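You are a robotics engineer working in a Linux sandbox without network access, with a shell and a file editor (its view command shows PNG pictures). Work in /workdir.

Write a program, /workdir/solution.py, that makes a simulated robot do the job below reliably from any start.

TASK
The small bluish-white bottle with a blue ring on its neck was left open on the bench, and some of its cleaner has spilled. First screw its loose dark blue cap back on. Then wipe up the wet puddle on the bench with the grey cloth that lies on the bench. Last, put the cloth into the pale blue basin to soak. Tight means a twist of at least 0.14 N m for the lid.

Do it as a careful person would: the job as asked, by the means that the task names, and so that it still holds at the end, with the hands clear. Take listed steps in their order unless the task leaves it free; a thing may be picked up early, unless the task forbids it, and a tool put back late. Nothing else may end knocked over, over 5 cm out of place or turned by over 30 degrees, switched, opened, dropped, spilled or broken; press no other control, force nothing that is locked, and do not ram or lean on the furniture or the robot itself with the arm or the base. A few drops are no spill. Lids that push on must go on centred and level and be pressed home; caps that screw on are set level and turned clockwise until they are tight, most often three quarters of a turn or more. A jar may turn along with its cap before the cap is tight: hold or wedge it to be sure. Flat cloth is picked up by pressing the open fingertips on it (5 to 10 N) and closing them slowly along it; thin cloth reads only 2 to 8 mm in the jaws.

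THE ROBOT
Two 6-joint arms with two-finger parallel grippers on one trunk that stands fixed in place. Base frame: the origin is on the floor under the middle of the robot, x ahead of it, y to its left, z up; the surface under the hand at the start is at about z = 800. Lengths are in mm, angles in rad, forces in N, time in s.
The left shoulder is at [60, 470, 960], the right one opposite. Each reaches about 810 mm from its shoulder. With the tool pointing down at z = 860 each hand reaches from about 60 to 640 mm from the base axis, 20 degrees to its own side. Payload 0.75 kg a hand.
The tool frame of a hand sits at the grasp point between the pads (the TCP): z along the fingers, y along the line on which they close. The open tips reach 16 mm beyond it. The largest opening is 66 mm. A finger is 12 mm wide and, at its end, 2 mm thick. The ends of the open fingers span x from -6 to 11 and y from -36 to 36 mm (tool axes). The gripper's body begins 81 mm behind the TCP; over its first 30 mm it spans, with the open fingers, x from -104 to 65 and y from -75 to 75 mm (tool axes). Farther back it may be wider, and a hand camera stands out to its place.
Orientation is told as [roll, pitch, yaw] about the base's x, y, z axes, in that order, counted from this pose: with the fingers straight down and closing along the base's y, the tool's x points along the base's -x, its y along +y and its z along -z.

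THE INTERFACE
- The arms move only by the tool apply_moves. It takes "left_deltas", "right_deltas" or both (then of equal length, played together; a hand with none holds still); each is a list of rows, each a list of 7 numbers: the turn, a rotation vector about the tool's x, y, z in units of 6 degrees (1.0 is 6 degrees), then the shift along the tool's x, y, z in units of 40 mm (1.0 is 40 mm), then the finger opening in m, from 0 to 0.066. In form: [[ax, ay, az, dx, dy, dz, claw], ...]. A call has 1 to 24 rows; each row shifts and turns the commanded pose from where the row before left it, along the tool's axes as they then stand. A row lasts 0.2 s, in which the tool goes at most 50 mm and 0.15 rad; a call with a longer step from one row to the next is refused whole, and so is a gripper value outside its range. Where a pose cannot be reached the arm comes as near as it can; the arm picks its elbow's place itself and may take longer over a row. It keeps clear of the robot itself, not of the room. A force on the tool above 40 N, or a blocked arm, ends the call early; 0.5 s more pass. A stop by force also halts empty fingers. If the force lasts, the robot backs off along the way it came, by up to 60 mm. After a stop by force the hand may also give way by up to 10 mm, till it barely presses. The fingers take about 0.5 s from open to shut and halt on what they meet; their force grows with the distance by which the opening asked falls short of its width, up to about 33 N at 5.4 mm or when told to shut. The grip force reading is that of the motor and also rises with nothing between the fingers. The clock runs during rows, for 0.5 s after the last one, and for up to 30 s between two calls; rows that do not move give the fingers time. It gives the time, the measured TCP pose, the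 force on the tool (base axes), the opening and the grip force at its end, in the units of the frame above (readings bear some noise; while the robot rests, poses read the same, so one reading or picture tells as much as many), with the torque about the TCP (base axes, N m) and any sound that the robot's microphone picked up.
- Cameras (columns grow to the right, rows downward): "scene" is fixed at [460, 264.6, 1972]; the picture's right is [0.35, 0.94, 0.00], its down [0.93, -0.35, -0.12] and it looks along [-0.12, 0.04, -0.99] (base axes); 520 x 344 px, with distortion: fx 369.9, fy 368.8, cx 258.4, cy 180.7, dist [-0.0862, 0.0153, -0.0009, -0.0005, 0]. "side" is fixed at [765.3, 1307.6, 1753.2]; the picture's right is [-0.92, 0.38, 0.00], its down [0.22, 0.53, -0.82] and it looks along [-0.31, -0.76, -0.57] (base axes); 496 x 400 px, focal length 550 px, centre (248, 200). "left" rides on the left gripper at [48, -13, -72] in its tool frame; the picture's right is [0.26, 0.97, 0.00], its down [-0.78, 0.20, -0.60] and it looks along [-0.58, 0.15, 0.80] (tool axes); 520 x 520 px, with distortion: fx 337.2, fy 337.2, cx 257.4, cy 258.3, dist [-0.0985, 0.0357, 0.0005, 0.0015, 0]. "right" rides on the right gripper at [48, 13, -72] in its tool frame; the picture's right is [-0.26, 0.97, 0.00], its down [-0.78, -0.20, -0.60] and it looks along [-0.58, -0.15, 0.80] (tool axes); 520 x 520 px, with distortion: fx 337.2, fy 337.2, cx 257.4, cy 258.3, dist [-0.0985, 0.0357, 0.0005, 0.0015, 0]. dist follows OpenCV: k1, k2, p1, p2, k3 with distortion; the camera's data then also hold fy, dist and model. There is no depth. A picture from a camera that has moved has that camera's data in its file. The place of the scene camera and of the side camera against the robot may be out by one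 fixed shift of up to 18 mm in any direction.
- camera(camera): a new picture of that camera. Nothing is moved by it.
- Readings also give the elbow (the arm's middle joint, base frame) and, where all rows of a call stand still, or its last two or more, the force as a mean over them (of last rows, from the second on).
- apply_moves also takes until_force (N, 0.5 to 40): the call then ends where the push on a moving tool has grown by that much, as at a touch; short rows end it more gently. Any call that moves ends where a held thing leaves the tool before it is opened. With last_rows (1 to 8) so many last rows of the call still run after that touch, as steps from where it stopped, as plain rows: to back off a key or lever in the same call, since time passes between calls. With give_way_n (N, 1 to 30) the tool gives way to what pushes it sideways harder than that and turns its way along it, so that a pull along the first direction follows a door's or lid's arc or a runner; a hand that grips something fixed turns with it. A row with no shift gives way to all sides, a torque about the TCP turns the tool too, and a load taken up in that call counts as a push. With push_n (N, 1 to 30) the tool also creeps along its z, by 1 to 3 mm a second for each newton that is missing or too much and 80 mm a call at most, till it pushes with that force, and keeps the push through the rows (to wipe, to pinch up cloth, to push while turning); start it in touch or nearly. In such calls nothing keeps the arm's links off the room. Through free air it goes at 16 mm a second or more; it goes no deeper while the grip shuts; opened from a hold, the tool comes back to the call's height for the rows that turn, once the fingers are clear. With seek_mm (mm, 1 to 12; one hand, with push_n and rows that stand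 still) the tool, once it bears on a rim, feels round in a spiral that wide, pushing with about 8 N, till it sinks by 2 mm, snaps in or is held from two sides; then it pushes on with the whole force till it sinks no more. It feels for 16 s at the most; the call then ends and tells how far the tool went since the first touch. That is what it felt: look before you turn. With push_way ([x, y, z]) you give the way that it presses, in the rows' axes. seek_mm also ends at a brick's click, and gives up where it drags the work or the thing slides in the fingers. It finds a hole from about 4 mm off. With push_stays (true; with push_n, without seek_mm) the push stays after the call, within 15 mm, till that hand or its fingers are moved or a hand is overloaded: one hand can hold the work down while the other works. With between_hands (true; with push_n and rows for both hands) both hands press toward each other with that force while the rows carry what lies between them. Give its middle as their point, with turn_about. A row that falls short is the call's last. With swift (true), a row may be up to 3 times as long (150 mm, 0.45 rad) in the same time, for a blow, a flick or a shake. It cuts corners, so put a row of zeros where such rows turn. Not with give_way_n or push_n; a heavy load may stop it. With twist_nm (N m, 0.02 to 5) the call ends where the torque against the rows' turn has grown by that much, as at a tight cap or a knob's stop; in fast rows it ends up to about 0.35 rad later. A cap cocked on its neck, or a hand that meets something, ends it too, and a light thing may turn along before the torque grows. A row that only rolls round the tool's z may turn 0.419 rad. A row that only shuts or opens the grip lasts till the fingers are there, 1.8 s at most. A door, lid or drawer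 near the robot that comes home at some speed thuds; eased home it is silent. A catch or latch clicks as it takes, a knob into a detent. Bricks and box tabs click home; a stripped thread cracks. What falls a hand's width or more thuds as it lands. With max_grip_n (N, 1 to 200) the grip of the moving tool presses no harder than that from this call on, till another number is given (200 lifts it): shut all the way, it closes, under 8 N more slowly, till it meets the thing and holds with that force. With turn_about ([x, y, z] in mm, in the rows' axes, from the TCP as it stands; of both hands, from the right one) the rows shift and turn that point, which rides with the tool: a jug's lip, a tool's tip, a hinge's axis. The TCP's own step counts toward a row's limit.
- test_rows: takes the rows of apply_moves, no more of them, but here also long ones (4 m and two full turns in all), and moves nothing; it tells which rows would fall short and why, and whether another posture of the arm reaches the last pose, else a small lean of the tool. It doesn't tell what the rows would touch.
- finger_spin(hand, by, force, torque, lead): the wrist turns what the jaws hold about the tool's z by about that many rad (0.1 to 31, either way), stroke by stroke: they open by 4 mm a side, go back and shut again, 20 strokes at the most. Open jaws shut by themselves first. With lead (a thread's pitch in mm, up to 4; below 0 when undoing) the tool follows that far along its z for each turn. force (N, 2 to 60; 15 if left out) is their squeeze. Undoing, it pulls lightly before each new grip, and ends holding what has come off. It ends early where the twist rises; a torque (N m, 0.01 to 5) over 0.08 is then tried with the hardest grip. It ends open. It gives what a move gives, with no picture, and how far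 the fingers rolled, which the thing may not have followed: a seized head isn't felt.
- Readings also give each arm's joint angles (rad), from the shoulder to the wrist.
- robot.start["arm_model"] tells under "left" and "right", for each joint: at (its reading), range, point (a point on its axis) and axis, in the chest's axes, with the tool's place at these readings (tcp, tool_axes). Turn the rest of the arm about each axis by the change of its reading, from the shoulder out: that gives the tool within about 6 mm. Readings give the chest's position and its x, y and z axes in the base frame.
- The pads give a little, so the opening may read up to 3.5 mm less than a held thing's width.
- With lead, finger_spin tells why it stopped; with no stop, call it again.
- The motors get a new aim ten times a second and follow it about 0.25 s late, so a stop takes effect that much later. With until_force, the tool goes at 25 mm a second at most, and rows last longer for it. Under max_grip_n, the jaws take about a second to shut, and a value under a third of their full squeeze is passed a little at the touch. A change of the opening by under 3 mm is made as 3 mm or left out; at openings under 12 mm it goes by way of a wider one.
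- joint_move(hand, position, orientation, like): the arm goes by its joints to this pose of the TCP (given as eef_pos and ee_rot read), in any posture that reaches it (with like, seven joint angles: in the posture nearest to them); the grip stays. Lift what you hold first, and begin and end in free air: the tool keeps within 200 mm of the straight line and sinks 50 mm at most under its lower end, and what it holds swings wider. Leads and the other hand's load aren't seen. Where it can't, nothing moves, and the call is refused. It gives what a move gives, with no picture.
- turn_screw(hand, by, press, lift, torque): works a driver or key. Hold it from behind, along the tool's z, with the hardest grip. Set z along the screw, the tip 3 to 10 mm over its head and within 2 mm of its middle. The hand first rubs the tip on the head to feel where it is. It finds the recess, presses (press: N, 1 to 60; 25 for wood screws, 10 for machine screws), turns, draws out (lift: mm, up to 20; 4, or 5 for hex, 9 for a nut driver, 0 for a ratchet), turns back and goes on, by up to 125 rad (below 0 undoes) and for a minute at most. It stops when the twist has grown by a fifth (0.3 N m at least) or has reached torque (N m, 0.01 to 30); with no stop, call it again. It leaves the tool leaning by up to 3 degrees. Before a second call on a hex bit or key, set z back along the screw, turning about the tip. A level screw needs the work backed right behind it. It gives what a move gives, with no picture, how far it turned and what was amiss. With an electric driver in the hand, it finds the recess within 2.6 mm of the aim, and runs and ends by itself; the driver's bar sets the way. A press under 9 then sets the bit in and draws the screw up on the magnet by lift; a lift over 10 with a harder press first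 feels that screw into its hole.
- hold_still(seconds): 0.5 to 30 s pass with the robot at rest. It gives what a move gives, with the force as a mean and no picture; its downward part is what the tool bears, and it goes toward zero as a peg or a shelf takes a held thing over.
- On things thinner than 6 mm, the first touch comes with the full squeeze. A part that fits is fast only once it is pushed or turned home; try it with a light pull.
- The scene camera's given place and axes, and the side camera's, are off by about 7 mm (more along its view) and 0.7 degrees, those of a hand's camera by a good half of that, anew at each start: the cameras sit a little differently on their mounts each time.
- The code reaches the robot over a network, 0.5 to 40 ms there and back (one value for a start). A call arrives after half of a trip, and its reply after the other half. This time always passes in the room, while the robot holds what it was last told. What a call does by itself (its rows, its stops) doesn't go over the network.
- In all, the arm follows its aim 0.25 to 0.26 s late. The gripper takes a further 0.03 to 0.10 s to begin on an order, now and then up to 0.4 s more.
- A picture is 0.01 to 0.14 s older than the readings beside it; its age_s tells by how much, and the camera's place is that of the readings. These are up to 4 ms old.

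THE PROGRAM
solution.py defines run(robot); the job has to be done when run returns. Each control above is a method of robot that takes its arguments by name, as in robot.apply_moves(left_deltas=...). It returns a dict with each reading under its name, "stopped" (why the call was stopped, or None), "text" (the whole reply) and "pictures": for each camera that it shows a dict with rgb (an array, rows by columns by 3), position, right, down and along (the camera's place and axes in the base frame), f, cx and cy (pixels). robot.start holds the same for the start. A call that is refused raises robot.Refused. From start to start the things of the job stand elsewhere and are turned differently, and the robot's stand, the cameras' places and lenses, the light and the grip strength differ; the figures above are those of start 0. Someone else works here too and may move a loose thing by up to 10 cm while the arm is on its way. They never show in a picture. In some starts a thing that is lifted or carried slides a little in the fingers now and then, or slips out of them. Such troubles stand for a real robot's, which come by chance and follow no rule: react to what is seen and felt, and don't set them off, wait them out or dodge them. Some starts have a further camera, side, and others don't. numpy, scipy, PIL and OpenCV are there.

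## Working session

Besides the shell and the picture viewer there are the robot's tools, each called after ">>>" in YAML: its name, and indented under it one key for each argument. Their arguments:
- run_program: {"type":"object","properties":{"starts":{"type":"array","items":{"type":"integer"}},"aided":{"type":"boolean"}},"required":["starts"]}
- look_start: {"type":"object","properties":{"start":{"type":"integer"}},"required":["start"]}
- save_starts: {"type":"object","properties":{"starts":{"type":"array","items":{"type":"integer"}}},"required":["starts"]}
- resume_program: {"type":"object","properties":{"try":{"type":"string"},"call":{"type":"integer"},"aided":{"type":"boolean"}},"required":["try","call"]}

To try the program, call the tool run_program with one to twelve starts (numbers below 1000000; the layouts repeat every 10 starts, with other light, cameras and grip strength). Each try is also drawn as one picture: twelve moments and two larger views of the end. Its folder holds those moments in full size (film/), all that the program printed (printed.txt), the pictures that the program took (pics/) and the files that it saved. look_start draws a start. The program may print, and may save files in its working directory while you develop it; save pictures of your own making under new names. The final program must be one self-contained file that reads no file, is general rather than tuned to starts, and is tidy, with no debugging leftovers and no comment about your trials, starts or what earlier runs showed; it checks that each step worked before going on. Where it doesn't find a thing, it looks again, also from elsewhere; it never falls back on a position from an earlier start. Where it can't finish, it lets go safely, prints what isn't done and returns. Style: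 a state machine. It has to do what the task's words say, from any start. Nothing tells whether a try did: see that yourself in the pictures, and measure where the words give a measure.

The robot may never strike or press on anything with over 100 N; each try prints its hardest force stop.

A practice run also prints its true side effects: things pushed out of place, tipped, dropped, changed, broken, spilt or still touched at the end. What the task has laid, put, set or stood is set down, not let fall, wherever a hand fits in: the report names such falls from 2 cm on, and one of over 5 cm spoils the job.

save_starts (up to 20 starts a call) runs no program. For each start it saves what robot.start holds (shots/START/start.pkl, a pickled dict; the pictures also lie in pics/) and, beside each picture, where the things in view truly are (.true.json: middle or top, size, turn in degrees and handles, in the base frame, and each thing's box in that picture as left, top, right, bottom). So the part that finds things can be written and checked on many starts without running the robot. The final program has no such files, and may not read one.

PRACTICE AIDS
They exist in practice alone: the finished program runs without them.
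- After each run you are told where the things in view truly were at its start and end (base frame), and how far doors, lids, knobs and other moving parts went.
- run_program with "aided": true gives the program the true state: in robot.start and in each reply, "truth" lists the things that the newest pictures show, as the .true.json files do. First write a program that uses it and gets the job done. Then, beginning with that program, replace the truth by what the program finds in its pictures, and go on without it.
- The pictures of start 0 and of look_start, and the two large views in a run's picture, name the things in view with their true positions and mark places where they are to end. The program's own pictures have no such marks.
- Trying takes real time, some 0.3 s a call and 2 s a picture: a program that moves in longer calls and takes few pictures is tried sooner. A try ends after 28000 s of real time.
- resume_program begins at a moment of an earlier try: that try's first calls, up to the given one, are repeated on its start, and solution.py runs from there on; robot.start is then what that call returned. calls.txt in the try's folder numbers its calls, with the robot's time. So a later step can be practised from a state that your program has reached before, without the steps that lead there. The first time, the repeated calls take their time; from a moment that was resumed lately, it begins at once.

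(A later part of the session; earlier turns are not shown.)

```bash
cd /workdir && cat src/d_job.py; cat src/dbg.py
```

```text
# ---------------------------------------------------------------- the job

TRAVEL = BENCH + 245  # the height of the TCP at which the fingers clear the bottle
NECK_SPAN = 505.0  # from the left shoulder: so far the left hand can stand upright over the neck
TWIST = 0.28  # N m beyond the wrist's own friction: twice what counts as tight


class Job:
    """The state machine. Each state is a method that returns the next state, or raises Trouble."""

    def __init__(self, robot):
        self.rig = Rig(robot)
        self.left, self.right = self.rig.left, self.rig.right
        self.capped = self.wiped = self.soaked = False
        self.bottle = self.cap = self.cloth = self.puddle = self.basin = None
        self.home = None  # where the right hand took hold of the bottle
        self.cap_in_hand = None
        self.witness = None  # the viewpoint that showed the puddle, and the puddle's points as it showed them
        self.scene_places, self.scene_errors = {}, []
        self.viewpoints = [camera for camera in ("scene", "side") if camera in robot.start["pictures"]]
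        self.viewpoints += [(self.right, 0.95), (self.left, -0.7), (self.left, -0.1), (self.right, 0.5)]

    def run(self):
        state, troubles = self.prepare, Counter()
        while state:
            try:
                state = state()
            except Trouble as trouble:
                print(f"{state.__name__}: {trouble}")
                troubles[state] += 1
                state = self.recover if troubles[state] <= 4 and sum(troubles.values()) <= 12 else None
        self.let_go()
        left_over = [step for step, done in (("screwing the cap on", self.capped), ("wiping up the puddle", self.wiped),
                                             ("putting the cloth in the basin", self.soaked)) if not done]
        print("Not done: " + ", ".join(left_over) + "." if left_over else "The job is done.")

    # ------------------------------------------------------------ looking and keeping clear

    def overview(self, viewpoint):
        """The bench as a fixed camera shows it, or a hand's camera from high up in a given direction."""
        if isinstance(viewpoint, str):
            return Overview(View(self.rig.call("camera", camera=viewpoint)["pictures"][viewpoint]))
        hand, yaw = viewpoint
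        if hand.holds:
            return None
        hand.move(at_height(hand.shoulder + 340 * heading(yaw), BENCH + 380), leaning_axes(yaw, 0.25), pace=40, near=25)
        view = hand.look()
        self.park(hand)
        return Overview(view)

    def correction(self, viewpoint):
        """What to add to a viewpoint's places: the scene camera's error is learnt from the hands' close looks."""
        return np.median(self.scene_errors, 0) if viewpoint == "scene" and self.scene_errors else np.zeros(3)

    def learn(self, name, place):
        error = level(place - self.scene_places.pop(name, np.inf))
        if length(error) < 45:
            self.scene_errors.append(error)

    def sight(self, overview):
        """The places of the solid things in an overview, which is left with the bare bench."""
        basin = overview.basin()
        if basin is not None:
            overview.hide(np.vstack([Round(basin, UP).rims(200, BASIN_HEIGHT), Round(basin, UP).rims(135, 0)]))
        bottle = self.bottle if self.right.holds else overview.bottle(self.capped)
        if bottle is not None:
            overview.hide(Round(bottle, UP).rims(BODY_RADIUS + 5, 0, 135))
            overview.hide(Round(bottle, UP).rims(CAP_RADIUS + 4, 135, 190))
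        places = dict(basin=basin, cap=overview.cap(), cloth=overview.cloth(), bottle=None if self.right.holds else bottle)
        return {name: place for name, place in places.items() if place is not None}

    def find(self, *wanted):
        """Looks from one viewpoint after another till the wanted things are found; notes all that it sees."""
        seen, clearest = set(), 0
        for viewpoint in self.viewpoints:
            overview = self.overview(viewpoint)
            if overview is None:
                continue
            places = self.sight(overview)
            if viewpoint == "scene":
                self.scene_places = dict(places)
            for name in set(places) - seen:
                setattr(self, name, places[name] + self.correction(viewpoint))
            seen |= set(places)
            puddle, clearness = overview.puddle() if "puddle" in wanted else (None, 0)
            if clearness > clearest and clearest < 0.6:
                self.puddle, self.witness, clearest = puddle + self.correction(viewpoint), (viewpoint, puddle), clearness
            if set(wanted) <= seen | ({"puddle"} if clearest >= 0.6 else set()):
                return
        missing = set(wanted) - seen - ({"puddle"} if clearest else set())
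        if missing:
            raise Trouble("cannot find the " + ", the ".join(sorted(missing)))

    def drums(self):
        """The bottle and the basin as stacks of upright drums."""
        bottle = [(30, 0, 130), (22, 130, 142), (15, 142, 190)]
        basin = [(145, 0, 55), (168, 55, 95), (BASIN_RADIUS, 95, BASIN_HEIGHT)]
        return [(*place[:2], radius, BENCH + bottom, BENCH + top)
                for place, stack in ((self.bottle, bottle), (self.basin, basin)) for radius, bottom, top in stack]

    def room(self, hand, tcp, axes, opening=OPEN):
        """How near a hand comes to anything on its way down to a pose."""
        other = self.right if hand is self.left else self.left
        balls = np.vstack([hand.balls(tcp - back * axes[:, 2], axes, opening) for back in (0, 30, 60, 100)])
        return clearance(balls, self.drums(), other.balls(other.tcp, other.axes, other.opening))

    def park(self, hand):
        """Backs out along the fingers, rises, and swings to a place beside the work."""
        if hand.tcp[2] < TRAVEL - 50:
            hand.move(hand.tcp - 90 * hand.axes[:, 2], pace=20, near=12, near_z=25)
        if hand.tcp[2] < TRAVEL - 10:
            hand.move(at_height(hand.tcp, TRAVEL), near=25)
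        if hand.tcp[2] < TRAVEL + 50:
            inward = -hand.outward(hand.tcp) * min(80, max(hand.span(hand.tcp) - 400, 0))
            hand.move(at_height(hand.tcp + inward, TRAVEL + 65), near=25)
        place = at_height(hand.shoulder + [190, 0, 0], BENCH + 350)
        if length(hand.tcp - place) > 30:
            hand.change_posture(place, FINGERS_DOWN, [0, -0.3, 0, 1.5, 0, 1.9, 0])

    # ------------------------------------------------------------ states: getting ready

    def prepare(self):
        for hand in (self.left, self.right):
            self.park(hand)
            for yaw in (0, 0.5, 0.9, 0.25):
                if yaw:
                    direction = -hand.side * yaw
                    hand.move(at_height(hand.shoulder + 320 * heading(direction), BENCH + 310), leaning_axes(direction, 0.1))
                if hand.calibrate():
                    break
            else:
                raise Trouble(f"the {hand.name} camera does not show the fingers")
            self.park(hand)
        return self.survey

    def survey(self):
        if not self.capped:
            self.find("cap", "basin", *([] if self.right.holds else ["bottle", "puddle"]))
            return self.pick_cap if self.right.holds else self.hold_bottle
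        self.find("bottle", "basin", "cloth", *(["puddle"] if not self.wiped and self.witness is None else []))
        return self.pick_cloth

    def recover(self):
        """Empties and parks the hands, all but a sound hold on the bottle, and begins again with a look."""
        if self.left.mount is None or self.right.mount is None:
            return self.prepare
        self.let_go(keep_bottle=not self.capped)
        return self.survey

    def let_go(self, keep_bottle=False):
        for hand in (self.left, self.right):
            try:
                if hand.holds == "bottle":
                    if keep_bottle:
                        continue
                    self.set_bottle_back()
                elif hand.holds:
                    self.lay_down(hand)
                hand.grip(OPEN)
                self.park(hand)
            except Trouble as trouble:
                print(f"clearing the {hand.name} hand: {trouble}")

    def lay_down(self, hand):
        """Sets the cap or the cloth down on a free spot."""
        if hand.opening > 1.5:
            spots = [spot for spot in GRID[40:160:8, ::8].reshape(-1, 3) if hand.span(spot) < 560]
            spots.sort(key=lambda spot: length(level(spot - hand.tcp)))
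            height = CAP_HEIGHT - 5 if hand.holds == "cap" else 50
            for spot in spots:
                axes = swing(UP, hand.up) @ leaning_axes(bearing(hand.outward(spot)), 0)
                if self.room(hand, spot + height * UP, axes) > 25:
                    hand.move(at_height(hand.tcp, max(hand.tcp[2], TRAVEL)), near=25)
                    hand.move(at_height(spot, TRAVEL), axes, near=25)
                    hand.move(spot + (height + 20) * UP, axes, pace=20, near_z=12)
                    hand.play([hand.row()] * 10, push_n=3)
                    break
        hand.grip(OPEN)
        hand.holds = None

    # ------------------------------------------------------------ states: the bottle

    def hold_bottle(self):
        """The right hand takes the bottle round its body, from the side."""
        hand = self.right
        bottle = Round(self.bottle - FOOT * UP, hand.up)
        outward = hand.outward(bottle.origin)

        def pose(back):
            ahead = tool_axes(bottle.axis, outward)[:, 0]
            axes = tool_axes(ahead * np.cos(0.17) - bottle.axis * np.sin(0.17), -bottle.axis)
            return bottle.at(-65) - back * axes[:, 2], axes

        tcp, axes = pose(150)
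        hand.change_posture(at_height(tcp, TRAVEL), axes, [bearing(outward), -0.3, 0, 2.6, 0, -1, 0])
        backs = [160, 110, 60]
        for _ in range(8):
            back = min(backs[0], hand.span(bottle.origin) - 290)
            hand.move(*pose(back), near=3, near_z=12)
            found = find_bottle(hand.look(), bottle, 130)
            if found is None:
                raise Trouble("the bottle is not where it was seen")
            moved = length(level(found.origin - bottle.origin)) > (45 if backs[0] > 110 else 15)
            bottle = found
            if moved:
                hand.move(hand.tcp - max(0, 160 - back) * hand.axes[:, 2], near=15)
                outward, backs = hand.outward(bottle.origin), [160, 110, 60]
            elif not (backs := backs[1:]):
                break
        else:
            raise Trouble("the bottle does not stay put")
        hand.move(*pose(30), near=1.5, near_z=12)
        hand.move(*pose(0), near=1.5, near_z=12, pace=12)
        hand.grip(0, force=15, rows=6)
        if not 48 < hand.opening < 63:
            raise Trouble("the right hand missed the bottle")
        hand.holds, hand.up = "bottle", bottle.axis
        self.bottle = self.home = at_height(bottle.at(-65), BENCH)
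        self.learn("bottle", self.bottle)
        return self.pick_cap

    def slide_bottle(self, place):
        hand, start = self.right, self.right.tcp
        goal = start + level(place - self.bottle)
        for _ in range(4):
            if length(level(goal - hand.tcp)) < 4 or hand.step(at_height(goal, hand.tcp[2]), pace=8):
                break
        self.bottle = self.bottle + level(hand.tcp - start)

    def spot_for_bottle(self, suits):
        """The nearest spot that suits, and to which the bottle can slide without meeting anything."""
        spots = GRID[24:120:2, 80:280:2].reshape(-1, 3)
        avoid = [(self.basin, BASIN_RADIUS + 50), (self.puddle.mean(0), 80)]
        avoid += [] if self.left.holds or self.capped else [(self.cap, 60)]
        for spot in spots[np.argsort(np.linalg.norm(spots - self.bottle, axis=1))]:
            way = np.linspace(self.bottle, spot, 12)
            if 420 < self.right.span(spot) < 720 and suits(spot) and all(
                    np.linalg.norm((way - place)[:, :2], axis=1).min() > min(gap, length(level(place - self.bottle)) - 1)
                    for place, gap in avoid):
                return spot
        raise Trouble("there is no free spot for the bottle")

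    def set_bottle_back(self):
        """Lets go of the bottle where it was taken, or just beside that if the cloth will need the room."""
        away = level(self.home - self.puddle.mean(0))
        place = self.home + unit(away) * np.clip(165 - length(away), 0, 25)
        place[0] = max(place[0], min(self.home[0], 265))
        self.slide_bottle(place)
        self.right.grip(OPEN, rows=4)
        self.right.holds = None

    def release_bottle(self):
        self.set_bottle_back()
        self.park(self.right)
        place = self.bottle
        self.find("bottle")
        self.learn("bottle", place)
        if length(self.bottle - place) < 30:
            self.bottle = place
        return self.survey

    # ------------------------------------------------------------ states: the cap

    def cap_grip(self, cap):
        """The axes with which the hand has most room over the cap, and that room."""
        natural = bearing(self.left.outward(cap.origin)) + np.pi
        options = [(tool_axes(-cap.axis, heading(natural + roll)), roll) for roll in np.arange(-2.7, 2.8, 0.15)]
        rooms = [self.room(self.left, cap.at(9), axes, 50) for axes, _ in options]
        best = np.argmax(np.minimum(rooms, 35) - 2 * np.abs([roll - 0.5 for _, roll in options]))
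        return options[best][0], rooms[best]

    def pick_cap(self):
        hand = self.left
        cap, heights = Round(self.cap, hand.up), [TRAVEL - self.cap[2], 110, 45]
        if hand.span(cap.origin) > 570:
            raise Trouble("the cap is out of reach")
        hand.claw = OPEN
        for _ in range(10):
            if heights[0] > 45:
                axes, room = self.cap_grip(cap)
            if heights[0] == 110 and room < 10:
                distance = length(level(self.bottle - cap.origin))
                self.slide_bottle(self.spot_for_bottle(lambda spot: length(level(spot - cap.origin)) > max(distance + 20, 115)))
                axes, room = self.cap_grip(cap)
            axes = tool_axes(-cap.axis, axes[:, 0])
            if hand.tcp[2] > TRAVEL - 30 and heights[0] <= 110:
                hand.move(at_height(cap.origin, hand.tcp[2]), axes, near_z=20)
            hand.move(cap.at(heights[0]), axes, near=3 if heights[0] <= 110 else 15, near_z=10)
            found = find_cap(hand.look(), cap, 130)
            if found is None:
                raise Trouble("the cap is not where it was seen")
            moved = heights[0] <= 110 and length(level(found.origin - cap.origin)) > 25
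            cap = found if heights[0] <= 110 else Round(at_height(found.origin, cap.origin[2]), cap.axis)
            self.cap = cap.origin
            if moved:
                hand.move(at_height(hand.tcp, TRAVEL), near=15)
                heights = [110, 45]
            elif not (heights := heights[1:]):
                break
        else:
            raise Trouble("the cap does not stay put")
        hand.up, hand.claw = cap.axis, 50
        self.learn("cap", cap.origin)
        axes = tool_axes(-cap.axis, axes[:, 0])
        hand.move(cap.at(25), axes, near=1.2, near_z=6, pace=10)
        hand.move(cap.at(9), axes, near=1.2, near_z=2, pace=10)
        hand.grip(0, force=20, rows=6)
        if not 22 < hand.opening < 31:
            raise Trouble("the left hand missed the cap")
        hand.holds = "cap"
        self.see_held_cap(hand.look())
        hand.move(at_height(hand.tcp, TRAVEL), pace=20, near=15)
        return self.seat_cap

    def see_held_cap(self, view):
        """Measures where the cap sits in the fingers, and leaves it out of the view."""
        hand = self.left
        cap = find_cap(view, Round(hand.tcp + 7 * hand.axes[:, 2], -hand.axes[:, 2]), 20) if hand.opening > 20 else None
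        if cap is None:
            raise Trouble("the cap has slipped")
        view.cover(cap.rims(CAP_RADIUS, -CAP_HEIGHT / 2, CAP_HEIGHT / 2))
        self.cap_in_hand = Round((cap.origin - hand.tcp) @ hand.axes, cap.axis @ hand.axes)

    def seat_cap(self):
        """Lines the cap up with the neck by sight, and lowers it on."""
        hand = self.left
        if hand.span(self.bottle) > NECK_SPAN + 5:
            self.slide_bottle(self.spot_for_bottle(lambda spot: hand.span(spot) < NECK_SPAN))
        bottle = Round(self.bottle - FOOT * UP, hand.up)
        side = heading(bearing(hand.outward(bottle.origin)) + np.pi + 2.3)

        def rim():
            return hand.tcp + hand.axes @ (self.cap_in_hand.origin + CAP_HEIGHT / 2 * UP)

        for i, (gap, aside) in enumerate([(50, 15), (30, 8), (15, 0)] + [(5, 0)] * 5):
            axes = tool_axes(-bottle.axis, side)
            tcp = bottle.at(MOUTH + gap + CAP_HEIGHT / 2) - axes @ self.cap_in_hand.origin - aside * side
            hand.move(tcp, axes, near=4 if aside else 1.0, near_z=5 if aside else 3, pace=10 if i else 30)
            view = hand.look()
            self.see_held_cap(view)
            found = best_fit(view, bottle, bottle_curves, (1,), 0.03) if i else find_bottle(view, bottle, 50)
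            if found is None or found.support["all"] < 0.5:
                raise Trouble("the neck does not show")
            bottle = found
            if gap == 5 and length(np.cross(rim() - bottle.origin, bottle.axis)) < 1.3:
                break

        def overlap():
            return (bottle.at(MOUTH) - rim()) @ bottle.axis

        hand.step(hand.tcp + bottle.axis * (overlap() - 21), pace=4, until_force=8)
        for options in ({}, {}, {"seek_mm": 4}):
            hand.play([hand.row()] * 8, push_n=6, **options)
            if overlap() > 15:
                return self.tighten
        raise Trouble("the cap does not go onto the neck")

    def twist(self):
        return -float(self.left.read("ft_torque") @ self.left.axes[:, 2])

    def tighten(self):
        """Turns the cap clockwise, stroke by stroke, till it takes the full twist."""
        hand = self.left
        hand.grip(0)
        turned, friction, resists = 0.0, None, 0
        while turned < 5 * np.pi:
            roll = hand.joints[6]
            rows = int((roll - hand.limits[6, 0] - 0.1) / 0.1)
            if rows < 3:
                hand.grip(45)
                hand.play([hand.row(rotation=(0, 0, -0.4))] * 13)
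                hand.grip(0, rows=5)
                continue
            if resists:
                hand.play([hand.row(rotation=(0, 0, 0.07))])
                resists -= 1
            elif hand.play([hand.row(rotation=(0, 0, 0.1))] * min(rows, 24 if friction else 8), push_n=4, twist_nm=0.16):
                resists = 12
            turned += max(roll - hand.joints[6], 0.01)
            friction = friction or np.clip(self.twist(), 0.04, 0.15)
            if self.twist() > friction + TWIST:
                break
            if self.twist() > friction + 0.1:
                resists = max(resists, 2)
        else:
            raise Trouble("the cap does not get tight")
        self.turned = turned
        hand.grip(50)
        hand.holds, self.capped = None, True
        hand.move(hand.tcp - 45 * hand.axes[:, 2], pace=15, near_z=15)
        hand.claw = OPEN
        hand.look()
        self.park(hand)
        return self.release_bottle

    # ------------------------------------------------------------ states: the cloth

    def cloth_grip(self, hand):
        """A pose, near the cloth's middle, at which a hand can pinch it, and how far that is from the middle."""
        middle, options = self.cloth.mean(0), []
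        for point in self.cloth[::7]:
            tcp = at_height(point, BENCH + 22)
            for swerve in (0, -0.35, 0.35, -0.7, 0.7):
                for lean in np.arange(0, 0.86, 0.07):
                    axes = leaning_axes(bearing(hand.outward(tcp)) + swerve, lean)
                    if hand.reaches(tcp, axes):
                        options.append((length(point - middle) + 70 * lean ** 2 + 15 * abs(swerve), tcp, axes))
                        break
        for _, tcp, axes in sorted(options, key=lambda option: option[0]):
            if self.room(hand, tcp, axes) > 20:
                return tcp, axes, length(level(tcp - middle))
        return None, None, np.inf

    def pinch_cloth(self, hand, tcp, axes):
        """Presses the open fingertips on the cloth, closes them slowly and lifts it a little."""
        hover = tcp - 130 * axes[:, 2]
        hand.claw = OPEN
        hand.move(at_height(hover - 60 * hand.outward(hover), TRAVEL + 20), axes, pace=40, near=25)
        hand.move(at_height(hover, max(hover[2], TRAVEL - 60)), axes, near=25)
        hand.move(hover, axes, near_z=12)
        hand.look()
        hand.move(tcp - 30 * axes[:, 2], axes, pace=15, near=5, near_z=12)
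        press = dict(push_n=7, push_way=(-UP @ hand.axes).tolist())
        hand.step(tcp + 12 * UP, axes, pace=8)
        hand.play([hand.row()] * 10, **press)
        rows = []
        for hand.claw in np.r_[np.linspace(60, 0, 11), 0, 0, 0]:
            rows.append(hand.row())
        hand.play(rows, max_grip_n=200, **press)
        hand.holds = "cloth"
        hand.move(hand.tcp - 70 * axes[:, 2], axes, pace=15, near=25)
        self.check_cloth(hand)

    def check_cloth(self, hand):
        if hand.opening < 2:
            raise Trouble("the cloth is not in the fingers")

    def carry_cloth(self, hand, tcp, axes):
        """Carries the hanging cloth to a pose, with a bend round the bottle if that is in the way."""
        way = level(tcp - hand.tcp)
        share = level(self.bottle - hand.tcp) @ way / max(way @ way, 1)
        beside = level(hand.tcp + share * way - self.bottle)
        if 0 < share < 1 and length(beside) < 125:
            bend = at_height(self.bottle + 135 * unit(beside), tcp[2])
            hand.move(bend, hand.leaning(bend), near=25)
        hand.move(tcp, axes, near=15)
        self.check_cloth(hand)

    def pick_cloth(self):
        tcp, axes, off_middle = self.cloth_grip(self.left)
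        if off_middle > 60:
            return self.fetch_cloth
        self.pinch_cloth(self.left, tcp, axes)
        return self.soak if self.wiped else self.wipe

    def fetch_cloth(self):
        raise Trouble("the cloth is out of reach")

    def wiping_way(self):
        """Axes and points for a stroke across the puddle, a round along its edge and a stroke back, clear of things."""
        hand, middle = self.left, at_height(self.puddle.mean(0), BENCH + 33)
        radius = np.clip(np.percentile(np.linalg.norm((self.puddle - middle)[:, :2], axis=1), 80), 20, 60)
        spots = middle + np.mgrid[-100:101:5, -100:101:5, 0:1].reshape(3, -1).T
        first = bearing(hand.outward(middle))
        edge = np.array([middle + radius * heading(first + angle) for angle in np.linspace(np.pi, 4 * np.pi, 37)])
        across = np.linspace(middle + 1.4 * radius * heading(first), edge[0], 10)
        wanted = np.vstack([across, edge, np.linspace(edge[-1], middle - 1.4 * radius * heading(first), 10)])
        options = []
        for roll in np.arange(-2.4, 2.5, 0.15):
            axes = leaning_axes(first + roll, 0)
            balls = hand.balls(middle, axes, 15) + np.pad(spots - middle, ((0, 0), (0, 1)))[:, None]
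            free = spots[(clearance(balls, self.drums()) > 12) & (np.linalg.norm((spots - self.bottle)[:, :2], axis=1) > 110)]
            if len(free):
                gaps = np.linalg.norm(wanted[:, None] - free, axis=2)
                options.append((gaps.min(1).mean() + abs(roll), axes, free[gaps.argmin(1)]))
        if not options:
            raise Trouble("there is no room to wipe")
        _, axes, way = min(options, key=lambda option: option[0])
        return swing(UP, hand.up) @ axes, way

    def wipe(self):
        hand = self.left
        axes, way = self.wiping_way()
        self.carry_cloth(hand, at_height(way[0], TRAVEL - 30), axes)
        hand.move(way[0] + 30 * UP, axes, pace=20, near_z=12)
        hand.play([hand.row()] * 14, push_n=6)
        self.check_cloth(hand)
        way = way + level(hand.tcp - way[0]) * np.linspace(1, 0, len(way))[:, None] ** 8
        way = np.vstack([np.linspace(a, b, int(length(b - a) / 10) + 1, endpoint=False) for a, b in zip(way, way[1:])])
        stopped = hand.play(hand.rows([(point, hand.axes) for point in way]), push_n=6)
        hand.move(at_height(hand.tcp, TRAVEL), axes, pace=20, near=25)
        self.check_cloth(hand)
        if stopped:
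            raise Trouble(f"the wiping was stopped: {stopped}")
        return self.inspect

    def over_basin(self):
        tcp = self.basin + 370 * UP
        if length(self.left.tcp - tcp) > 40:
            rise = at_height(self.left.tcp, tcp[2] - 30)
            self.left.move(rise, self.left.leaning(rise), near=25)
            self.carry_cloth(self.left, tcp, self.left.leaning(tcp))

    def inspect(self):
        """With the cloth out of the way, looks for what is left of the puddle."""
        self.over_basin()
        viewpoint, puddle = self.witness
        overview = self.overview(viewpoint)
        self.sight(overview)
        self.left_over = overview.puddle(100, np.linalg.norm(GRID - puddle.mean(0), axis=2) < 70)
        self.wiped = True
        return self.soak

    def soak(self):
        """Lowers the cloth to the bottom of the basin, lets go, and sees that it lies there."""
        hand = self.left
        self.over_basin()
        axes = leaning_axes(bearing(hand.outward(self.basin)), 0)
        hand.move(self.basin + 220 * UP, hand.leaning(self.basin + 220 * UP), near=15)
        hand.move(self.basin + 62 * UP, axes, pace=15, near_z=10)
        self.check_cloth(hand)
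        hand.grip(OPEN, rows=5)
        hand.holds = None
        self.park(hand)
        overview = self.overview("scene")
        self.area = overview.cloth_in(self.basin - self.correction("scene"))
        self.soaked = True
        return None


def run(robot):
    Job(robot).run()

import pickle
np.set_printoptions(precision=1, suppress=True, linewidth=170)
LOG=[]
_call=Rig.call
def _logged(self,control,**a):
    r=_call(self,control,**a)
    LOG.append(dict(control=control,args=a,reading={k:v for k,v in self.reading.items() if k not in('pictures','arm_model')},pictures=r.get('pictures') if control=='camera' else None,mounts={x.name:x.mount for x in(self.left,self.right)}))
    return r
Rig.call=_logged
def dump(): pickle.dump(LOG,open('log.pkl','wb'))
def tru(rig,name):
    for t in rig.reading.get('truth',[]):
        if t['name'].endswith(name): return t
def tt(rig,name):
    t=tru(rig,name); return t and (t['centre'],t.get('tilt'),t.get('yaw'))
def show(tag,b): print(tag, None if b is None else (b.origin,np.degrees(b.axis[:2]),{str(k):round(float(v),2) for k,v in (b.support or {}).items()}))
def notes(r): return [l for l in r['text'].split('\n') if not l.startswith(('left_','right_','chest','t:')) and 'joints allow' not in l]
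```

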